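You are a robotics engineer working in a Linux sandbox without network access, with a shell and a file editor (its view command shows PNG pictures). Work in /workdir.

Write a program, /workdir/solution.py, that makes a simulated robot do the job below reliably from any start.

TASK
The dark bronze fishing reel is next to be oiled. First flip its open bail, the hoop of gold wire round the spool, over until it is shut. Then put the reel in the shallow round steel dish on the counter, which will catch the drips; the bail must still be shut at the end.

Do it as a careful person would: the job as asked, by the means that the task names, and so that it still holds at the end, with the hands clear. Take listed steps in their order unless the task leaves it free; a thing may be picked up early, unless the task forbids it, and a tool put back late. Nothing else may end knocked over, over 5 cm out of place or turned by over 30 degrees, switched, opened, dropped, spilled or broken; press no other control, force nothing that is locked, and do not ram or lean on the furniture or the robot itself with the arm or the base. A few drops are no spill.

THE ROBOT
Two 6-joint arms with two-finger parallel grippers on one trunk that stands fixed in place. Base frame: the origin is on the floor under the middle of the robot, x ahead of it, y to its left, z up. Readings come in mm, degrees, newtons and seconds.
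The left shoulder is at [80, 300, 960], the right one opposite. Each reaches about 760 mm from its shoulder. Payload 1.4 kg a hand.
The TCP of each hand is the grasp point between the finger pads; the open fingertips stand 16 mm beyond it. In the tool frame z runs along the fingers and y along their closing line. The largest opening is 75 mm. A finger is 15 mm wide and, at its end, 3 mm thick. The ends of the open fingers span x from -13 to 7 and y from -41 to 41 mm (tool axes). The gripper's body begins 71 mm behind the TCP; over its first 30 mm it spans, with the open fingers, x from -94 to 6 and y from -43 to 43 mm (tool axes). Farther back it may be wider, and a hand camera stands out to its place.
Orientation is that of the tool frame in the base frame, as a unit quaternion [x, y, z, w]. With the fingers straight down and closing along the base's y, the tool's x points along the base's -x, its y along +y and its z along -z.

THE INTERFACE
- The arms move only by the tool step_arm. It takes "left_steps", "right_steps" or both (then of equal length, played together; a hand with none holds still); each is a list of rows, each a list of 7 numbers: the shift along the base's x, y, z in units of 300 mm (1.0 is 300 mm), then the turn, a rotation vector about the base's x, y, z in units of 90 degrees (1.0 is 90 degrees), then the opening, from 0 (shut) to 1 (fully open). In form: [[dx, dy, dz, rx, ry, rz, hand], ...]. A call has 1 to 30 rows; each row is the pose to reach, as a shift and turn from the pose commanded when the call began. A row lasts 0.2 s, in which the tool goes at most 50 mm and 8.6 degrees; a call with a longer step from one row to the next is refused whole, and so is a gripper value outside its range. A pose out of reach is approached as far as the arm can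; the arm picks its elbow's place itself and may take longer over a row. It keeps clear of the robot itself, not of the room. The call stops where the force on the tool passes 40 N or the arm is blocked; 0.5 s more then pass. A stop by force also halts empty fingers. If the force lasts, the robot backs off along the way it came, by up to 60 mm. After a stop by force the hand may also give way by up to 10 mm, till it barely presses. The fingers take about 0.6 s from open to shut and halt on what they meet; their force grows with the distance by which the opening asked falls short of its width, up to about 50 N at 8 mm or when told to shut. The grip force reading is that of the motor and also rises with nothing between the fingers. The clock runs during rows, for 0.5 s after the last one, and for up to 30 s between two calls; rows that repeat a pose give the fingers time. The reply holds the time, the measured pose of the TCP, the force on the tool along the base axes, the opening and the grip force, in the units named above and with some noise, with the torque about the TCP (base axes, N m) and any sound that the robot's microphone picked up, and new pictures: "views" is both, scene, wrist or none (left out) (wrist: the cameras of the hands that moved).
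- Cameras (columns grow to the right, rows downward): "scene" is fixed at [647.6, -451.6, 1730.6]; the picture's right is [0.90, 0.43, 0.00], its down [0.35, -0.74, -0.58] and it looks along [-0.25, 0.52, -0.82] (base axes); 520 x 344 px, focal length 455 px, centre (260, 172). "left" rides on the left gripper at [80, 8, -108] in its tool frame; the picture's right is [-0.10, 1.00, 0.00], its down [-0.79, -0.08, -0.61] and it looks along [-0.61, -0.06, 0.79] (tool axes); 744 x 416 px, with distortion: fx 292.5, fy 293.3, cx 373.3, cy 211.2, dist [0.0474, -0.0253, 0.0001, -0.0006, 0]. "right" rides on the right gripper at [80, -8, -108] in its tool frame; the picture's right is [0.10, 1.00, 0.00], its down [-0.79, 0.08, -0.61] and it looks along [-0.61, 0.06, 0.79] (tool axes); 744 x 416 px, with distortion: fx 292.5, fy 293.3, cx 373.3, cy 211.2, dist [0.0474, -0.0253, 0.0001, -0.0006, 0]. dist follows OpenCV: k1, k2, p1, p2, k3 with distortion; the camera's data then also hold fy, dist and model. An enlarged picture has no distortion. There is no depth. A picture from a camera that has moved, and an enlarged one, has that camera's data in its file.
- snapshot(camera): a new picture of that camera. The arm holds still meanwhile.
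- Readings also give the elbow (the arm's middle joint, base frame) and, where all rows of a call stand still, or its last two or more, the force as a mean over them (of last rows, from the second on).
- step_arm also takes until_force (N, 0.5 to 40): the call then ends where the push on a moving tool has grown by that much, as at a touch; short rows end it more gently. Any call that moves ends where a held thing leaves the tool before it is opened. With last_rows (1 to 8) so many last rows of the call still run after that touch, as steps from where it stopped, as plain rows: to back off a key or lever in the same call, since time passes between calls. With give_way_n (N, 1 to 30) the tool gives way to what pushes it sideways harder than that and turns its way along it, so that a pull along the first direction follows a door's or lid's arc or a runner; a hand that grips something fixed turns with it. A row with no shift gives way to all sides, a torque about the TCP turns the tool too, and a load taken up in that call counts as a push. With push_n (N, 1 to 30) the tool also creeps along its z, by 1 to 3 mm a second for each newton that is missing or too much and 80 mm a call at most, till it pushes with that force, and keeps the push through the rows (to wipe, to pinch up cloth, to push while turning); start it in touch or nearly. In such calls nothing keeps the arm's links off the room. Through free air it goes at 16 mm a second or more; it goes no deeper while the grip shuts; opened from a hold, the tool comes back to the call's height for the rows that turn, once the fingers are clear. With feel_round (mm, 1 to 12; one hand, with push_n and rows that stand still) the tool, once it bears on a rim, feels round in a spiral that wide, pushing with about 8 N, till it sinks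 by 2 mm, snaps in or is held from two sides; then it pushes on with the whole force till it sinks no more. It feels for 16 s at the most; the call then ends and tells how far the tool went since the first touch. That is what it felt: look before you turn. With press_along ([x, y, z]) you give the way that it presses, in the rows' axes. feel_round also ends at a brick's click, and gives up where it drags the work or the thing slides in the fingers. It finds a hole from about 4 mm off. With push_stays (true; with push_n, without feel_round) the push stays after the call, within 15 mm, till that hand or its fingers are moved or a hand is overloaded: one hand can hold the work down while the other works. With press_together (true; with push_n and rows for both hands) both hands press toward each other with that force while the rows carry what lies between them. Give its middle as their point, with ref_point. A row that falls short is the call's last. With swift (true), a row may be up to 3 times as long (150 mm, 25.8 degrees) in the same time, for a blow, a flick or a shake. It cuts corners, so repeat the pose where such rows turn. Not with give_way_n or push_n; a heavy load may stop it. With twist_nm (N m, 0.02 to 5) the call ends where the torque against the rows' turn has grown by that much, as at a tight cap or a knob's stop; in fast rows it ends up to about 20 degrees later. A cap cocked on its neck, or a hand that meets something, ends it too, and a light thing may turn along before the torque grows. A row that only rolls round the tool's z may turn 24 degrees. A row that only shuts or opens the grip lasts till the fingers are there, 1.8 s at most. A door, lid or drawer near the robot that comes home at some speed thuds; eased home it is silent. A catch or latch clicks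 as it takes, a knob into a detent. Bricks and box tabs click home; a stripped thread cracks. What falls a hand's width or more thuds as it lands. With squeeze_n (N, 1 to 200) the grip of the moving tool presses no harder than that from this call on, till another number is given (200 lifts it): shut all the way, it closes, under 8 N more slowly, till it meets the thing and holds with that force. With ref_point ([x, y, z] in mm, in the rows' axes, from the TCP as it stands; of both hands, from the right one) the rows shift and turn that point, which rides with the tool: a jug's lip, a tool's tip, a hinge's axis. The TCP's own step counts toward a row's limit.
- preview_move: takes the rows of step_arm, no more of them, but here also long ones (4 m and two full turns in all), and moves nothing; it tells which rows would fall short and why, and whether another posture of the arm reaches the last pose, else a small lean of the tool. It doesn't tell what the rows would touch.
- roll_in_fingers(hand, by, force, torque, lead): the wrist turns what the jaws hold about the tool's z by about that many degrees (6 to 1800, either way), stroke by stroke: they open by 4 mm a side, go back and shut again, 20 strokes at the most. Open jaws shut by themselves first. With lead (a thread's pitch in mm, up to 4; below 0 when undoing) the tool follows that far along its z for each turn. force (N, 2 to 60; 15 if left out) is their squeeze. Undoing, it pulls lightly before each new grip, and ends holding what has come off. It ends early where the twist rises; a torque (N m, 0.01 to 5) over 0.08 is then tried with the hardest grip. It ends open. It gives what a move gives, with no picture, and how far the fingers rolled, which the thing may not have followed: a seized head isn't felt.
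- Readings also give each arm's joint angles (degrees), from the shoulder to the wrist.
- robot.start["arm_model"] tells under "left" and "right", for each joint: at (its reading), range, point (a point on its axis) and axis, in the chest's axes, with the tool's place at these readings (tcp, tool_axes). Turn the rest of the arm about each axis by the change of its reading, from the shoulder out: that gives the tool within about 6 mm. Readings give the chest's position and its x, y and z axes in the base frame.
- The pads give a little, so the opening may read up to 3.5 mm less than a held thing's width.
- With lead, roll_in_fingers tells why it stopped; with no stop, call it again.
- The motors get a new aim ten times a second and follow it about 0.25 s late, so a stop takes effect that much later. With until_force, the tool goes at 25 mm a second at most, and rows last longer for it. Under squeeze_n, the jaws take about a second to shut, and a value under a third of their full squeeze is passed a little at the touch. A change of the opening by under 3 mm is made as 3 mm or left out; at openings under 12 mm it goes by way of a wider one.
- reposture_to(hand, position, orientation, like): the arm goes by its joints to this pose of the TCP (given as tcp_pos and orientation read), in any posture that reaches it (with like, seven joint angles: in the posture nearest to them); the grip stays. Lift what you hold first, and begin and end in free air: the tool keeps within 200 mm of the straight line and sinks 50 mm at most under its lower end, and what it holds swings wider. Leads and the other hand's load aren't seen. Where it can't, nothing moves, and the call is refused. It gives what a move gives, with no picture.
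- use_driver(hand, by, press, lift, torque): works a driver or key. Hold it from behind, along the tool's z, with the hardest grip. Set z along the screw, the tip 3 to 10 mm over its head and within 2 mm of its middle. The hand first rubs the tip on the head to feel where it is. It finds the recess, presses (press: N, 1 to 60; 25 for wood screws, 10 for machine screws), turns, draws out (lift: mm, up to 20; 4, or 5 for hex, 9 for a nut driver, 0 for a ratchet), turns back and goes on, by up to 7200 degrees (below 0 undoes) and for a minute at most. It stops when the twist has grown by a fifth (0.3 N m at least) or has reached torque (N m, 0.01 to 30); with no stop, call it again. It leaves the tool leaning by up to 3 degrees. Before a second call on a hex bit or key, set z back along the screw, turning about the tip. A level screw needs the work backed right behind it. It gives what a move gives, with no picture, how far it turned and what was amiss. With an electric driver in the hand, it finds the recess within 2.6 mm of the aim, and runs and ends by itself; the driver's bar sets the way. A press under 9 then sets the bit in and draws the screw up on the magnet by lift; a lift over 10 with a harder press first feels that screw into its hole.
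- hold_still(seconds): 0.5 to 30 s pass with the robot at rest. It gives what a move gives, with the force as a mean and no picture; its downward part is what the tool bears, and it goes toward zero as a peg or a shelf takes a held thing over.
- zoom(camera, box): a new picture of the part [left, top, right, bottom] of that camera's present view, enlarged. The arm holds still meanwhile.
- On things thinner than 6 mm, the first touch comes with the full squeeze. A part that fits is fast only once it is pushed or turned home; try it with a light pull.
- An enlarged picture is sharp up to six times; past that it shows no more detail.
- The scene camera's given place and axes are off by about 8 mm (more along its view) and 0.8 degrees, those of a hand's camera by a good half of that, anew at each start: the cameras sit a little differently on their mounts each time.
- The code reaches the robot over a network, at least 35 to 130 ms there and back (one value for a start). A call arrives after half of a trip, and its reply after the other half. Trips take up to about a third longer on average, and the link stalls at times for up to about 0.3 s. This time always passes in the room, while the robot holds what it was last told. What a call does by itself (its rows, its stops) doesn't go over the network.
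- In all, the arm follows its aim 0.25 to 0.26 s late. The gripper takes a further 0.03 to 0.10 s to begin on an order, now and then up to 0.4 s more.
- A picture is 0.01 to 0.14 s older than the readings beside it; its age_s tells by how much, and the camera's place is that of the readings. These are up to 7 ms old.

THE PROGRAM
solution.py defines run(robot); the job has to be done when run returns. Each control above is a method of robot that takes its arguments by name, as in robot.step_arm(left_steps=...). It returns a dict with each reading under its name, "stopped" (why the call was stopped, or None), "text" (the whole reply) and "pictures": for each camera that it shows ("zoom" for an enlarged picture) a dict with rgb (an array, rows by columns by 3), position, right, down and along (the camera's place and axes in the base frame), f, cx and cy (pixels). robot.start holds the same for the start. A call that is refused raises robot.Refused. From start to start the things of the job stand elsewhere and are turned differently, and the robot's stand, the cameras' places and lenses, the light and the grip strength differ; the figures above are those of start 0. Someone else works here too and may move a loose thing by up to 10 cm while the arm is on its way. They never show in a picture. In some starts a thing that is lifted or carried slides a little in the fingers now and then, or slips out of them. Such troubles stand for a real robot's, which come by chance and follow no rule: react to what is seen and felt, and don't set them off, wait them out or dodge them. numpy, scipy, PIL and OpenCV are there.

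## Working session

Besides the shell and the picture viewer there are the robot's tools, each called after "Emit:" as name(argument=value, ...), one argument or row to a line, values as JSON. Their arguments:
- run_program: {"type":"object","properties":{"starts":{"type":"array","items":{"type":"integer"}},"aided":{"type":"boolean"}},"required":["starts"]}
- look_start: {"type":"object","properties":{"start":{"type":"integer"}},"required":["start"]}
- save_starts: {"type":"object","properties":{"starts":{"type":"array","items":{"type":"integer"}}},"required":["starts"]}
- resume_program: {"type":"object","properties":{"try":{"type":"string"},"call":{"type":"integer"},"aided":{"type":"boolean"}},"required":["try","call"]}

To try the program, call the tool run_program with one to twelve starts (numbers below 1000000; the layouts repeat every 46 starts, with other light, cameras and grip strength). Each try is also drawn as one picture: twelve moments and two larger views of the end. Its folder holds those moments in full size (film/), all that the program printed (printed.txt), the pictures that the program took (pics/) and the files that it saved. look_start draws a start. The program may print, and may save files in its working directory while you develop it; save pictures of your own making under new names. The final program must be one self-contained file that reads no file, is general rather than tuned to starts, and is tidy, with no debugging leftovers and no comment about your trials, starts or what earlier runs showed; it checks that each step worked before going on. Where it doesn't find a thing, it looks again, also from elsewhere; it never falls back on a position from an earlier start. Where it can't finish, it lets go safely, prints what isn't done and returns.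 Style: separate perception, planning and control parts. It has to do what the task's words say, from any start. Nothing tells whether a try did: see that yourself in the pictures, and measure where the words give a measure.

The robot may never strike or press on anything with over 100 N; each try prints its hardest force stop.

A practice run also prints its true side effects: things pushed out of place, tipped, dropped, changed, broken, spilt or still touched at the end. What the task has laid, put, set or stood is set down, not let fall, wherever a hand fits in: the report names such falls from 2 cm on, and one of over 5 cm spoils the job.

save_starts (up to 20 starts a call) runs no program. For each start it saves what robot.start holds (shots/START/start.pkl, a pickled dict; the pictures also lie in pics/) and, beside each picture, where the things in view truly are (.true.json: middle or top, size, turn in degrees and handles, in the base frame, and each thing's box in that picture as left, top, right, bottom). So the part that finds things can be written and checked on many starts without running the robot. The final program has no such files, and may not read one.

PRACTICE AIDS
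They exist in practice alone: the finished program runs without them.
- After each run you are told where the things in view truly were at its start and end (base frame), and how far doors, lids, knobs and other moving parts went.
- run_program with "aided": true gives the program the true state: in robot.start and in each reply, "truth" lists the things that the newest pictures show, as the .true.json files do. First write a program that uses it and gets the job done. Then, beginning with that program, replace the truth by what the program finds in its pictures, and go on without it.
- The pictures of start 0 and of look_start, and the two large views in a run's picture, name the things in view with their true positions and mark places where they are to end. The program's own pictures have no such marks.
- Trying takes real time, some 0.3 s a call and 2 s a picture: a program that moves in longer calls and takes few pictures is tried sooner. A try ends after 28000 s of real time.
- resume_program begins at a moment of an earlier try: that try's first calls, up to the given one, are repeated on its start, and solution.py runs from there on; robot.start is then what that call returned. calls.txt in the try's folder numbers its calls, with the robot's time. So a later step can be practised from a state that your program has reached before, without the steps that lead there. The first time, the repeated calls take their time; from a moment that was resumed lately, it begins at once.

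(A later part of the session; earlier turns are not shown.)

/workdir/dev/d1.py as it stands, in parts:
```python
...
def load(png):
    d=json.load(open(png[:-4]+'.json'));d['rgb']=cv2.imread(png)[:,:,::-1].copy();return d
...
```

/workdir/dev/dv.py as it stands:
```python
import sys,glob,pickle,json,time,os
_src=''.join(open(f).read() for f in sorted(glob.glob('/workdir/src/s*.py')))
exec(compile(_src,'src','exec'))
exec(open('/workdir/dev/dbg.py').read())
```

```bash
cd /workdir; export OMP_NUM_THREADS=1; grep dish runs/025_start165/notes.txt | cut -c1-100; ls runs/025_start165/film; python3 - <<'E'
exec(open('dev/dv.py').read())
C=pickle.load(open('runs/025_start165/calls.pkl','rb'))
r=np.array(C[128][1]['right_steps'])*[300,300,300,90,90,90,1];print(r[::2,:6])
E
```

```text
c8 t14 find scene dish
   #1 c10 scene dish 0.58 763 ok  d [-0.  -0.  -0.  -1.   0.8  0.1] 
   #8 c46 scene dish 0.58 757 ok  d [-0.  -0.  -0.  -0.3  0.1  0. ] 
   #17 c82 scene dish 0.58 756 ok  d [-0.  -0.  -0.  -0.1  0.1  0. ] 
   #22 c105 scene dish 0.58 756 ok  d [-0. -0. -0. -0.  0.  0.] 
c105 t250 inspect right dish
   #23 c108 right dish 0.54 682 ok  d [ 0.1  0.  -0.  -3.7  2.5 -0.3] 
   #28 c130 right dish 0.08 143 FAIL  d [0. 0. 0. 0. 0. 0.] 
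   #29 c131 scene dish 0.16 401 FAIL  d [0. 0. 0. 0. 0. 0.] 
c131 t288 find right dish
   #30 c132 right dish 0.48 170 FAIL  d [0. 0. 0. 0. 0. 0.] 
   #31 c134 scene dish 0.16 401 FAIL  d [0. 0. 0. 0. 0. 0.] 
c134 t288 find scene dish
   #32 c135 scene dish 0.51 399 ok  d [ -0.    0.    0.    3.6 -10.8   0. ] 
   #36 c152 scene dish 0.60 412 ok  d [0.  0.  0.  0.9 0.1 0.1] 
00_0s.png
01_14s.png
02_29s.png
03_72s.png
04_93s.png
05_105s.png
06_137s.png
07_158s.png
08_187s.png
09_242s.png
10_271s.png
11_314s.png
[[   0.2    0.1   -5.4   -0.     0.     0. ]
 [   3.4  -18.7   -4.8    0.3    0.1   -0.3]
 [   6.8  -36.4   -4.3    0.5    0.1   -0.7]
 [  10.3  -53.9   -3.9    0.7    0.3   -1.1]
 [  13.9  -71.4   -3.8    0.8    0.4   -1.4]
 [  17.7  -88.8   -3.5    1.     0.6   -1.8]
 [  21.7 -106.2   -3.     1.1    0.7   -2.2]
 [  25.8 -123.6   -2.6    1.3    0.9   -2.6]
 [  29.8 -141.    -2.6    1.4    1.1   -3. ]
 [  33.6 -158.5   -2.9    1.5    1.4   -3.4]]
```

```bash
cd /workdir; export OMP_NUM_THREADS=1; cut -c1-110 runs/025_start161/notes.txt | head -34; echo; for r in 024_start134; do grep -E "dish|pick_up|flip|set_down|INJ" runs/$r/notes.txt | cut -c1-130; done
```

```text
c0 t0 survey 
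c6 t14 find scene reel
   #0 c8 scene reel 0.62 1202 ok bail 118 0 d [-0.1  0.2  1.6  1.   3.8 -0.1] 
c8 t14 find scene dish
   #1 c10 scene dish 0.61 642 ok  d [ 0.  0. -0.  5.  0.  0.] 
c11 t14 choose_step 
c11 t14 inspect left reel
   #2 c15 left left 0.81 239 ok  d  
   #3 c16 left reel 0.66 1057 ok bail 118 0 d [ 0.1  0.1  0.9 -4.5 -5.1  0. ] 
c16 t68 pick_up Tl(147,17)
   #4 c20 left reel 0.66 976 ok bail 118 0 d [-0.1 -0.  -0.   0.2 -0.6 -0. ] 
c28 t87 deliver 
   #5 c30 left reel 0.66 747 ok bail 118 0 d [ 0.1  1.4  0.6  1.4  2.9 -0.6] 
   #6 c34 left reel 0.67 741 ok bail 118 0 d [-0.2 -0.1  0.3  0.4  0.4  0. ] 
c34 t98 set_down (array([665.8, 150. , 957. ]), array([ -0.1,  -0.5,   0.3,  -0.6,   1.2, -28.2]))
c43 t111 back_out 
c45 t114 survey 
   #7 c49 scene reel 0.66 1252 ok bail 118 0 d [-0.1 -0.  -0.5  3.2 -2.7  0.1] 
   #8 c50 scene dish 0.59 640 ok  d [ 0.   0.  -0.  -5.2 -5.2  0. ] 
c50 t123 choose_step 
c50 t123 inspect left reel
   #9 c53 left left 0.70 247 ok  d  
   #10 c54 left reel 0.63 1009 ok bail 118 0 d [ 0.2  0.2 -0.5  0.5  3.  -0.3] 
c54 t135 flip Fl(49,6)
   #11 c57 left reel 0.67 840 ok bail 118 0 d [ 0.4  0.1  0.1  0.5  2.1 -0.9] 
c65 t157 back_out 
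c67 t160 survey 
   #12 c71 scene reel 0.66 1193 ok bail 0 0 d [-0.4 -0.2  0.8 -0.8 -1.8 -0.1] 
   #13 c72 scene dish 0.59 637 ok  d [ 0.   0.   0.  -0.1 -0.2 -0. ] 
c72 t168 choose_step 
c72 t168 inspect left dish
   #14 c76 left dish 0.55 666 ok  d [-0.1  0.  -0.  -6.8 -2.3 -0.2] 
c76 t180 inspect left reel
   #15 c79 left reel 0.62 1033 ok bail 0 0 d [ 0.   0.3 -0.2 -1.   2.1  1. ] 

c8 t13 find scene dish
   #2 c10 scene dish 0.66 641 ok  d [ 0.  -0.   0.  -1.9  2.1  0.1] err [-3.5 24.1  0.1]
c15 t54 flip Fl(0,13)
   #8 c33 scene dish 0.65 639 ok  d [ 0.  -0.   0.  -0.5 -0.4  0. ] err [-1.9 14.6  0.1]
c33 t82 inspect right dish
   #10 c37 right dish 0.30 435 ok  d [ 0.1  0.1  0.  12.4  6.5  0. ] err [10.6 21.1  0.1]
c47 t113 pick_up Ll(0,50)
INJECT slide
   #19 c74 scene dish 0.66 638 ok  d [-0.  -0.   0.  -0.3  0.5 -0. ] err [ 4.3  5.5 -2.2]
c74 t148 inspect right dish
   #20 c77 right dish 0.24 566 FAIL  d [0. 0. 0. 0. 0. 0.] err [ 4.3  5.5 -2.2]
c77 t165 find right dish
   #21 c78 right dish 0.22 565 FAIL  d [0. 0. 0. 0. 0. 0.] err [ 4.3  5.5 -2.2]
   #22 c80 right dish 0.22 559 FAIL  d [0. 0. 0. 0. 0. 0.] err [20.  -0.8  0. ]
   #23 c81 right dish 0.23 560 FAIL  d [0. 0. 0. 0. 0. 0.] err [-16.2  11.8   0. ]
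   #24 c82 scene dish 0.61 639 ok  d [ 0.  -0.   0.  -0.1  0.3 -0. ] err [ 4.2  5.8 -2.2]
c85 t172 pick_up Lr(67,21)
   #28 c106 scene dish 0.25 380 FAIL  d [0. 0. 0. 0. 0. 0.] err [-0.8 10.  -2.4]
c106 t203 find right dish
   #29 c107 right dish 0.39 29 FAIL  d [0. 0. 0. 0. 0. 0.] err [-0.8 10.  -2.4]
   #30 c109 scene dish 0.27 385 ok  d [ 0.   0.  -0.   1.3 -2.8  0. ] err [ 0.5  7.2 -2.4]
   #32 c114 scene dish 0.30 382 ok  d [ 0.  -0.  -0.   0.7 -0.9  0. ] err [ 1.2  6.3 -2.4]
c116 t212 set_down (array([730.2, -66. , 961. ]), array([ -0.5,  -0.1,   0.1,   0. ,  -1.9, -37.3]))
   #35 c133 scene dish 0.56 384 ok  d [-0.  -0.   0.   1.4 -3.8 -0. ] err [ 3.   3.8 -2.4]
```

```bash
cd /workdir; ls runs/025_start161/film; ls runs/025_start165/pics | grep png | tail -12 | tr '\n' ' '; python3 - <<'E'
from PIL import Image
import glob
fs=sorted(glob.glob('runs/025_start161/film/*.png'))[3:6]+sorted(glob.glob('runs/025_start165/film/*.png'))[9:12]
ims=[Image.open(f).convert('RGB') for f in fs];print(ims[0].size,fs)
W,H=ims[0].size;o=Image.new('RGB',(3*W,2*H))
for i,m in enumerate(ims): o.paste(m,(i%3*W,i//3*H))
o.thumbnail((1560,1000));o.save('viz/a.png')
E
```

```text
00_0s.png
01_12s.png
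02_29s.png
03_65s.png
04_85s.png
05_102s.png
06_121s.png
07_142s.png
08_166s.png
09_190s.png
10_224s.png
11_236s.png
133_zoom.png 136_zoom.png 150_zoom.png 154_zoom.png 155_zoom.png 156_zoom.png 157_right.png 158_zoom.png 159_zoom.png 161_zoom.png 176_zoom.png 177_zoom.png (640, 400) ['runs/025_start161/film/03_65s.png', 'runs/025_start161/film/04_85s.png', 'runs/025_start161/film/05_102s.png', 'runs/025_start165/film/09_242s.png', 'runs/025_start165/film/10_271s.png', 'runs/025_start165/film/11_314s.png']
```

View /workdir/viz/a.png

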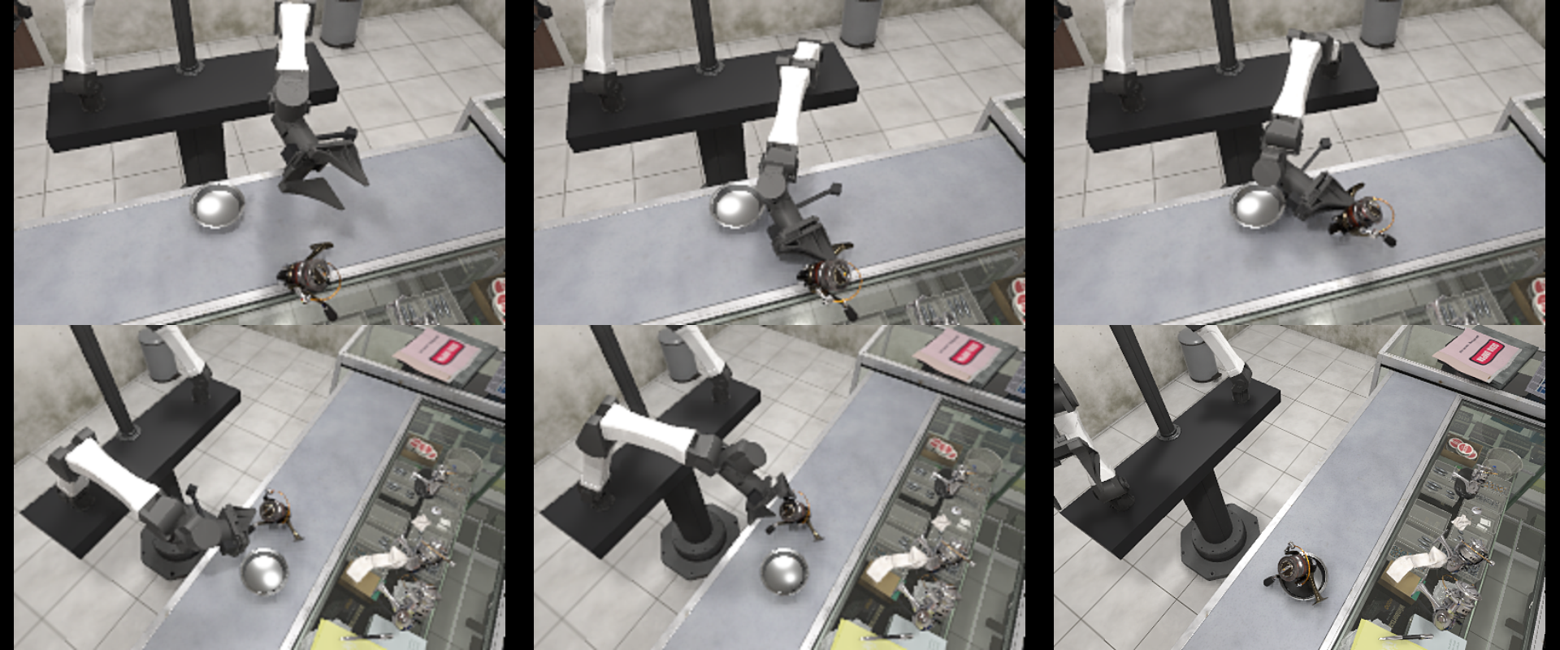

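```bash
cd /workdir; ls; wc -l src/*.py solution.py; cat dev/mk.sh
```

```text
__pycache__
dev
pics
runs
shots
solution.py
src
start0
viz
   169 src/s1_geometry.py
   223 src/s2_shapes.py
   221 src/s3_vision.py
   111 src/s4_belief.py
   192 src/s5_eyes.py
   430 src/s6_plan.py
   117 src/s7_control.py
   295 src/s8_job.py
  1847 solution.py
  3605 total
#!/bin/bash
# mk.sh: final build; mk.sh w0 [more]: with the development wrapper
cd /workdir; extra=""; [ $# -gt 0 ] && extra=dev/dbg.py; for n in "$@"; do extra="$extra dev/$n.py"; done
cat src/s[1-8]*.py $extra > solution.py; python3 -m py_compile solution.py
```

```bash
cd /workdir; cat src/s1*.py src/s2*.py
```

```text
"""Flip the bail of the bronze fishing reel shut, then set the reel in the steel dish.

Units are millimetres and degrees. Poses are 4x4 matrices, stacked along leading axes
where many are handled at once. The file has five parts: geometry, the shapes of the
things, perception, planning, and control with the job itself at the end.
"""
import contextlib
import copy
import functools
import itertools
from collections import namedtuple

import cv2
import numpy as np
from scipy import fft, ndimage
from scipy.spatial import cKDTree
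from scipy.spatial.transform import Rotation

# ======================================================================================
# Geometry and kinematics
# ======================================================================================


def norm(v):
    return np.linalg.norm(v, axis=-1)


def unit(v):
    v = np.asarray(v, float)
    return v / (norm(v)[..., None] + 1e-12)


def shift(offset):
    offset = np.asarray(offset, float)
    T = np.tile(np.eye(4), offset.shape[:-1] + (1, 1))
    T[..., :3, 3] = offset
    return T


def turn(axis, degrees):
    i = 'xyz'.index(axis)
    j, k = (i + 1) % 3, (i + 2) % 3
    angle = np.radians(degrees)
    T = np.tile(np.eye(4), np.shape(angle) + (1, 1))
    T[..., j, j] = T[..., k, k] = np.cos(angle)
    T[..., k, j], T[..., j, k] = np.sin(angle), -np.sin(angle)
    return T


def pose(rotation, position):
    T = shift(position)
    T[..., :3, :3] = rotation
    return T


def inverse(T):
    back = np.swapaxes(T[..., :3, :3], -1, -2)
    return pose(back, -(back @ T[..., :3, 3:])[..., 0])


def apply(T, points):
    """The points (a list, or a single one) as seen from outside the frames T."""
    points = np.asarray(points, float)
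    moved = np.atleast_2d(points) @ np.swapaxes(T[..., :3, :3], -1, -2) + T[..., None, :3, 3]
    return moved if points.ndim > 1 else moved[..., 0, :]


def aim(along, x_hint=(1, 0, 0)):
    """The turn whose z axis is `along` and whose x axis is nearest to the hint."""
    z = unit(along)
    y = unit(np.cross(z, x_hint))
    return pose(np.stack([np.cross(y, z), y, z], -1), np.zeros_like(z))


def to_pose(step):
    """A rotation vector and a shift, six numbers in all, as a pose."""
    return pose(Rotation.from_rotvec(step[:3], degrees=True).as_matrix(), step[3:])


def to_step(T):
    return np.r_[Rotation.from_matrix(T[:3, :3]).as_rotvec(degrees=True), T[:3, 3]]


def difference(start, end):
    """The turn (about the frame's own origin) and shift from one pose to another, in outer axes."""
    return to_step(pose(end[:3, :3] @ start[:3, :3].T, end[:3, 3] - start[:3, 3]))


def displaced(T, step):
    return pose(to_pose(step)[:3, :3] @ T[:3, :3], T[:3, 3] + step[3:])


def between(start, end, stride, swing):
    """Poses up to `end` on the straight way, at most `stride` mm and `swing` degrees apart."""
    step = difference(start, end)
    count = max(1, int(np.ceil(max(norm(step[3:]) / stride, norm(step[:3]) / swing))))
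    return np.array([displaced(start, step * k / count) for k in range(1, count + 1)])


def raised(T, height):
    return shift([0, 0, height]) @ T


def backed(T, distance):
    return T @ shift([0, 0, -distance])


def heading(v):
    return np.degrees(np.arctan2(v[..., 1], v[..., 0]))


def angle_between(a, b):
    return np.degrees(np.arccos(np.clip((unit(a) * unit(b)).sum(-1), -1, 1)))


SIDE = {'left': 1, 'right': -1}
HANDS = tuple(SIDE)
ARM_ROOT = {hand: np.array([60., 300 * side, 960]) for hand, side in SIDE.items()}
SHOULDER_OFFSET, UPPER_ARM, WRIST_LINK = 20., 264., 74.
FOREARM = np.array([-60., 0, 245])
WRIST_TO_TCP = np.array([44., 0, 166.3])
JOINT_MIN = np.array([-148., -88, 2, -88, -88, -118])
JOINT_MAX = np.array([148., 118, 175, 88, 88, 118])
DROOP = np.array([2.9, 2.9, 2.9, 22.5, 22.5, 22.5]) / 1000  # degrees for each mm of the reel's lever
FULL_OPENING = 75.
CAMERA_MOUNT = {
    hand: shift([80, 7.85 * side, -107.8])
    @ aim([-.6092, -.0595 * side, .7908], [-.0977 * side, .9952, 0])
    for hand, side in SIDE.items()}


def link_frames(hand, joints):
    """Frames at the shoulder, the elbow, the forearm's end, the wrist and the TCP."""
    q = np.moveaxis(np.asarray(joints, float), -1, 0)
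    shoulder = shift(ARM_ROOT[hand]) @ turn('z', q[0]) @ shift([SHOULDER_OFFSET, 0, 0])
    elbow = shoulder @ turn('y', q[1]) @ shift([0, 0, UPPER_ARM])
    forearm = elbow @ turn('y', q[2]) @ shift(FOREARM)
    wrist = forearm @ turn('y', q[3]) @ shift([0, 0, WRIST_LINK])
    tcp = wrist @ turn('x', q[4]) @ turn('z', q[5]) @ shift(WRIST_TO_TCP)
    return shoulder, elbow, forearm, wrist, tcp


def tool_pose(hand, joints):
    return link_frames(hand, joints)[-1]


def sag(hand, joints, point):
    """By how many degrees the tool pitches down under the reel's weight, borne at that point."""
    frames = link_frames(hand, joints)[:3]
    levers = [((point - frame[..., :3, 3]) * frames[0][..., :3, 0]).sum(-1) for frame in frames]
    return np.tensordot(DROOP[1:4], levers, 1)


def joint_angles(hand, T):
    """Inverse kinematics. Beyond reach the elbow's angle comes out below its range."""
    wrist = T[..., :3, 3] - T[..., :3, :3] @ WRIST_TO_TCP - ARM_ROOT[hand]
    yaw = heading(wrist)
    M = turn('z', -yaw) @ T
    pitch = np.arctan2(M[..., 0, 2], M[..., 2, 2]) % (2 * np.pi)
    out = norm(wrist[..., :2]) - SHOULDER_OFFSET - WRIST_LINK * np.sin(pitch)
    up = wrist[..., 2] - WRIST_LINK * np.cos(pitch)
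    forearm = norm(FOREARM)
    cosine = (out ** 2 + up ** 2 - UPPER_ARM ** 2 - forearm ** 2) / (2 * UPPER_ARM * forearm)
    bend = np.where(cosine < 1, np.arccos(np.clip(cosine, -1, 1)), -.3)
    lift = np.arctan2(out, up) - np.arctan2(forearm * np.sin(bend), UPPER_ARM + forearm * np.cos(bend))
    elbow = bend + np.arctan2(-FOREARM[0], FOREARM[2])
    swing = np.arcsin(np.clip(-M[..., 1, 2], -1, 1))
    roll = np.arctan2(M[..., 1, 0], M[..., 1, 1])
    return np.degrees(np.stack([np.radians(yaw), lift, elbow, pitch - lift - elbow, swing, roll], -1))


# ======================================================================================
# Shapes of the things
# ======================================================================================

COUNTER = 900.

# Look of each material: log brightness, red over green, green over blue, against the counter.
BACKGROUND, BLACK, BRONZE, STEEL, RED, GOLD, CHROME, DIAL, PAN, PAN_WALL, PAN_RIM = range(11)
TONES = np.array([[0, 0, 0], [-1.3, .08, .08], [-.9, .18, .32], [-.5, .1, .1], [-.9, .8, .25],
                  [-.4, .7, 1.6], [-.15, .05, .1], [-.8, .15, .22], [0, .05, .1], [-.35, .07, .14],
                  [.35, .05, .1]], np.float32)

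# A part is a tube through sections (x, y, z, half width, half height, material that follows)
# that lie square to `axis` ('t': to the tube itself); `power` 2 is elliptic, more is boxier.
Part = namedtuple('Part', 'name axis power sides sections')

# The reel's frame: origin at the rotor, z along the spool, x along the stem, the crank at -y.
# The bail's parts are given from its hinge, with the hoop standing along z.
REEL = [
    Part('body', 'z', 3, 16, [
        (.7, 0, -68.5, 4.9, 2, BLACK), (1.1, 0, -66.1, 10.4, 7.7, BLACK),
        (2.9, 0, -62.4, 14.2, 11.1, BLACK), (3.8, 0, -51.9, 20, 13.4, BLACK),
        (3.5, 0, -40.2, 23.6, 13.5, BLACK), (4, 0, -28.1, 22.5, 14, BLACK),
        (2.6, 0, -15.2, 18.2, 13.7, BLACK)]),
    Part('body', 'y', 2, 16, [
        (5.6, 13, -36.6, 11.5, 11.5, BLACK), (5.6, 18.8, -36.6, 9, 9, BLACK),
        (5.6, 19, -36.6, 7.6, 7.6, CHROME), (5.6, 24, -36.6, 6.5, 6.5, CHROME)]),
    Part('stem', 'x', 2.4, 16, [
        (25.5, 0, -32.8, 6.7, 12.3, BRONZE), (36, 0, -26.4, 5.5, 7.3, BRONZE),
        (50.2, 0, -22.4, 4.4, 5.4, BRONZE), (67.2, 0, -19.4, 4.3, 5.4, BRONZE),
        (84, 0, -17.8, 5.9, 8.5, BRONZE), (93.5, 0, -18, 7, 13.6, BRONZE)]),
    Part('foot', 'z', 3, 16, [
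        (95.8, 0, -53.2, .6, 4.4, BRONZE), (95.3, 0, -44.7, 1.2, 7.3, BRONZE),
        (95, 0, -17.5, 2.4, 8.2, BRONZE), (95.4, 0, 10, 1.2, 7.1, BRONZE),
        (95.7, 0, 17.3, .6, 4, BRONZE)]),
    Part('switch', 'x', 2, 8, [(-28.4, 3.2, -22.6, 2.8, 2.8, BLACK), (-18.8, 0, -22.1, 3, 3, BLACK)]),
    Part('crank', 'y', 2, 16, [
        (5.6, -37.3, -36.6, 4.8, 4.8, CHROME), (5.6, -20.2, -36.6, 7.5, 7.5, BLACK),
        (5.6, -18.6, -36.6, 9.5, 9.5, BLACK), (5.6, -13, -36.6, 11, 11, BLACK)]),
    Part('crank', 'z', 2.4, 16, [
        (6, -36.2, -39.1, 3.6, 3, BRONZE), (4.5, -41.3, -29, 3.8, 3.8, BRONZE),
        (1, -51, -10.3, 4.3, 3.5, BRONZE), (-2.5, -60.4, 11.8, 4.3, 3.4, BRONZE),
        (-3.9, -60, 20.7, 3.5, 1.5, BRONZE)]),
    Part('crank', 'y', 2, 16, [
        (-3.4, -103.8, 17.3, 4, 4, BLACK), (-3.4, -100.7, 17.3, 8.9, 8.9, BLACK),
        (-3.4, -92.5, 17.3, 9.7, 9.7, BLACK), (-3.4, -80, 17.3, 8.3, 8.3, BLACK),
        (-3.4, -72.3, 17.3, 6.6, 6.6, CHROME), (-3.4, -70, 17.3, 4.3, 4.3, CHROME),
        (-3.4, -61, 17.3, 4.6, 4.6, CHROME)]),
    Part('rotor', 'z', 2, 16, [
        (0, 0, -15, 20, 20, BRONZE), (0, 0, -11, 20, 20, BRONZE), (0, 0, -7.9, 25.9, 25.9, BRONZE),
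        (0, 0, -3.2, 26.9, 26.9, BRONZE), (0, 0, 4.6, 19.7, 19.7, BRONZE)]),
    *[Part('rotor', 'z', 3, 16, [
        (24.6 * s, 0, -7, 7, 9.2, BRONZE), (30.6 * s, 0, -3, 5.2, 10.7, BRONZE),
        (35.9 * s, 0, 4.6, 3.1, 8.6, BRONZE), (35.7 * s, 0, 26.7, 2.7, 8.6, BRONZE),
        (35.7 * s, 0, 36.4, 2.2, 3.6, BRONZE)]) for s in (1, -1)],
    Part('spool', 'z', 2, 32, [
        (0, 0, z, r, r, material) for z, r, material in [
            (5, 28, STEEL), (6.6, 28, RED), (22.1, 28, STEEL), (28.8, 28, STEEL), (33.8, 19, STEEL),
            (45, 19, STEEL), (46.9, 28.3, RED), (48.6, 28.4, STEEL), (50.8, 28.8, STEEL),
            (53.7, 22.2, STEEL), (53.9, 20.2, DIAL), (57.2, 15, DIAL), (59, 5, DIAL)]]),
    Part('spool', 'y', 2, 8, [
        (0, -17, 58.5, 1.5, 1.7, CHROME), (0, -10.7, 61.4, 2.8, 3.4, CHROME),
        (0, 0, 62.6, 3.2, 3.9, CHROME), (0, 10.7, 61.4, 2.8, 3.4, CHROME),
        (0, 17, 58.5, 1.5, 1.7, CHROME)]),
    Part('bail', 'x', 2, 12, [(40.8, 0, 0, 5, 5, CHROME), (43.8, 0, 0, 5, 5, CHROME)]),
    Part('bail', 'x', 2, 12, [(-43.9, 0, 0, 7, 7, CHROME), (-40.7, 0, 0, 7, 7, CHROME)]),
    Part('bail', 'z', 2, 12, [(-43, 0, 0, 1.5, 5, CHROME), (-50, 0, 23.6, 1.7, 4.5, CHROME)]),
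    Part('bail', 'x', 2, 12, [
        (-55.1, 0, 24.4, 3.1, 3.1, CHROME), (-51.8, 0, 24.4, 5.5, 5.5, CHROME),
        (-46.1, 0, 24.4, 5.8, 5.8, CHROME), (-39, 0, 24.4, 5.4, 5.4, CHROME)]),
    Part('wire', 't', 2, 8, [(43.7, 0, 3, 2.2, 2.2, CHROME)] + [
        (x, 0, z, 1.1, 1.1, GOLD) for x, z in [
            (44, 11.9), (41.6, 25.4), (35.2, 38.2), (24.7, 48.7), (11.1, 55.1), (-3.2, 57),
            (-18.5, 54.3), (-33.1, 45), (-43.5, 30)]]),
]
REEL_CENTRE = np.array([12., -12, 0])
REEL_RADIUS = 112.
REEL_MASS_CENTRE = np.array([4., -6, -7])
BAIL_SHUT, BAIL_OPEN, BAIL_PRESSED = 0, 118, 102  # the last: open, with the reel lying on it
CRANK_HUB, GEAR_RATIO = np.array([5.6, 0, -36.6]), 5.2
# How the reel lies on a flat top: on the rear of its body, the end of its foot and its crank.
RESTING = shift([0, 0, COUNTER + 57]) @ turn('y', 39.55) @ turn('z', 77.24)
# How it lies in the dish, from the dish's middle: body on the floor, crank and stem over the rim.
SEATED = shift([7, -14, 4]) @ displaced(RESTING, np.array([-2.5, 2.5, 0, 0, 0, -COUNTER]))
# How it may lie after a fall: on its belly or the side away from the crank, the spool nearly level.
TOPPLED = [shift([0, 0, COUNTER + 35]) @ turn('y', tilt) @ turn('z', -roll) @ shift(-REEL_MASS_CENTRE)
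           for tilt in (85, 68) for roll in range(80, 201, 20)]

DISH_RADIUS, DISH_HEIGHT, DISH_FLOOR = 61., 23., 5.5
DISH = [Part('dish', 'z', 2, 48, [
    (0, 0, z, r, r, material) for z, r, material in [
        (0, 47, PAN_WALL), (19, 55.5, PAN_WALL), (19.8, 60, PAN_WALL), (21.4, DISH_RADIUS, PAN_RIM),
        (DISH_HEIGHT, 59.8, PAN_RIM), (22, 56.5, PAN_RIM), (20.5, 54.7, PAN_WALL), (DISH_FLOOR, 47.8, PAN),
        (DISH_FLOOR, 1, PAN)]])]

# A finger's sections: z, back and front x, and its inner and outer face from half the opening.
FINGER = np.array([
    [16.8, -7.8, 3.9, .9, 3.2], [13, -11.3, 4.6, .9, 3.6], [0, -21.4, 4.5, .8, 6],
    [-12, -32.1, 5, 1.5, 7.8], [-25, -42.3, 5.4, 1.9, 12.8], [-40, -55, 4.8, 2.8, 20],
    [-55, -74, 8.5, 3.5, 21.7], [-63, -94, 8.6, 4, 21.7]])


def bail_frame(angle):
    return shift([0, 0, 29.7]) @ turn('x', np.subtract(angle, 76.2))


def rings_of(part):
    """The corners of each of a part's sections."""
    sections = np.array(part.sections)
    angle = np.arange(part.sides) * 2 * np.pi / part.sides
    outline = np.stack([np.cos(angle), np.sin(angle)])
    outline *= (abs(outline) ** part.power).sum(0) ** (-1 / part.power) * (1 + 2.5 / part.sides ** 2)
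    x, y, z = np.eye(3)
    if part.axis == 't':
        u, v = np.cross(y, unit(np.gradient(sections[:, :3], axis=0))), y
    else:
        u, v = {'x': (y, z), 'y': (-x, z), 'z': (x, y)}[part.axis]
    axes = np.stack([u * sections[:, 3:4], v * sections[:, 4:5]], 1)
    return sections[:, None, :3] + outline.T @ axes


class Mesh:
    """Closed tubes of quads, with points along all edges from which an outline is picked."""

    def __init__(self, tubes, centre, radius):
        self.centre, self.radius = np.array(centre, float), radius
        self.tubes = [(name, rings.reshape(-1, 3)) for name, rings, _ in tubes]
        corners, faces, edges, materials, names = [], [], [], [], []
        for name, rings, ring_materials in tubes:
            sides = rings.shape[1]
            lids = [np.tile(rings[end].mean(0), (1, sides, 1)) for end in (0, -1)]
            rings = np.concatenate([lids[0], rings, lids[1]])
            here = sum(map(len, corners)) + np.arange(len(rings) * sides).reshape(-1, sides)
            face = sum(map(len, faces)) + np.arange(here.size - sides).reshape(-1, sides)
            beside, face_beside = np.roll(here, -1, 1), np.roll(face, -1, 1)
            corners.append(rings.reshape(-1, 3))
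            faces.append(np.stack([here[:-1], beside[:-1], beside[1:], here[1:]], 2).reshape(-1, 4))
            edges.append(np.stack([here[1:-1], beside[1:-1], face[:-1], face[1:]], 2).reshape(-1, 4))
            edges.append(np.stack([beside[1:-2], beside[2:-1], face[1:-1], face_beside[1:-1]], 2).reshape(-1, 4))
            materials.append(np.repeat(ring_materials[:1] + ring_materials, sides))
            names.append(np.full(face.size, name))
        self.corners, self.faces, self.materials, edges, names = map(
            np.concatenate, (corners, faces, materials, edges, names))
        quads = self.corners[self.faces]
        self.normals = unit(np.cross(quads[:, 2] - quads[:, 0], quads[:, 3] - quads[:, 1]))
        self.middles = quads.mean(1)
        start, span = self.corners[edges[:, 0]], self.corners[edges[:, 1]] - self.corners[edges[:, 0]]
        counts = np.maximum(1, np.round(norm(span) / 2.5)).astype(int)
        share = np.concatenate([np.arange(count) + .5 for count in counts])
        self.pieces = np.repeat(span / counts[:, None], counts, 0)
        self.points = np.repeat(start, counts, 0) + self.pieces * share[:, None]
        self.flanks = np.repeat(edges[:, 2:], counts, 0)
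        self.seams = self.materials[self.flanks[:, 0]] != self.materials[self.flanks[:, 1]]
        self.names = names[self.flanks[:, 0]]


def tube_of(part, frame=np.eye(4)):
    return part.name, apply(frame, rings_of(part)), [section[5] for section in part.sections]


@functools.lru_cache(64)
def reel_mesh(bail, rotor=0):
    hoop = turn('z', -rotor) @ bail_frame(bail)
    frames = {'rotor': turn('z', -rotor), 'bail': hoop, 'wire': hoop,
              'crank': shift(CRANK_HUB) @ turn('y', -rotor / GEAR_RATIO) @ shift(-CRANK_HUB)}
    return Mesh([tube_of(part, frames.get(part.name, np.eye(4))) for part in REEL], REEL_CENTRE, REEL_RADIUS)


@functools.lru_cache(None)
def wire_points():
    """Points 2 mm apart along the gold wire, in the bail's frame."""
    line = np.array(next(part.sections for part in REEL if part.name == 'wire'))[1:, :3]
    run = np.r_[0, np.cumsum(norm(np.diff(line, axis=0)))]
    return np.transpose([np.interp(np.arange(0, run[-1], 2), run, column) for column in line.T])


@functools.lru_cache(None)
def dish_mesh():
    return Mesh([tube_of(part) for part in DISH], [0, 0, 12], 75.)


@functools.lru_cache(None)
def finger_mesh(opening):
    tubes = []
    for side in (1, -1):
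        rings = [[(x, side * (opening / 2 + y), z)
                  for x, y in ((front, inner), (front, outer), (back, outer), (back, inner))][::-side]
                 for z, back, front, inner, outer in FINGER]
        tubes.append(('finger', np.array(rings), [BLACK] * len(FINGER)))
    return Mesh(tubes, [0, 0, -20], 90.)


def block(xs, ys, zs, radius):
    return [(x, y, z, radius) for x in xs for y in ys for z in zs]


@functools.lru_cache(None)
def hand_balls(opening):
    """Balls (x, y, z, radius) in the tool frame that fill the fingers, gripper and camera."""
    balls = []
    for z in (14.5, 10, 5, 0, -6, -13, -21, -30, -41, -54):
        back, front, inner, outer = (np.interp(-z, -FINGER[:, 0], column) for column in FINGER.T[1:])
        radius = max(2., .55 * (outer - inner))
        count = int(np.ceil((front - back - 2 * radius) / max(5, 1.5 * radius))) + 1
        y = (opening + inner + outer) / 2
        balls += block(np.linspace(back + radius, front - radius, count), (y, -y), [z], radius)
    width = max(43, opening / 2 + 22) - 18
    balls += block(np.linspace(-76, -10, 4), np.linspace(-width, width, 4), [-83], 22)
    balls += block([-44], [0], (-115, -140, -166), 36)
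    balls += block(np.linspace(0, 66, 5), [0], [-118], 15) + block([88], (-8, 8), [-116], 19)
    return np.array(balls)


def arm_balls(hand, joints, opening):
    """Centres and radii of balls that fill an arm from the elbow on, in the base frame."""
    _, elbow, forearm, wrist, tcp = link_frames(hand, joints)
    groups = [(tcp, hand_balls(opening)),
              (wrist, np.array(block((-35, -70), [0], [0], 38) + block([-35], [0], [-40], 42))),
              (elbow, np.array([(*(FOREARM * share), 46) for share in np.linspace(0, 1, 6)]))]
    return (np.concatenate([apply(frame, balls[:, :3]) for frame, balls in groups], -2),
            np.concatenate([balls[:, 3] for _, balls in groups]))
```

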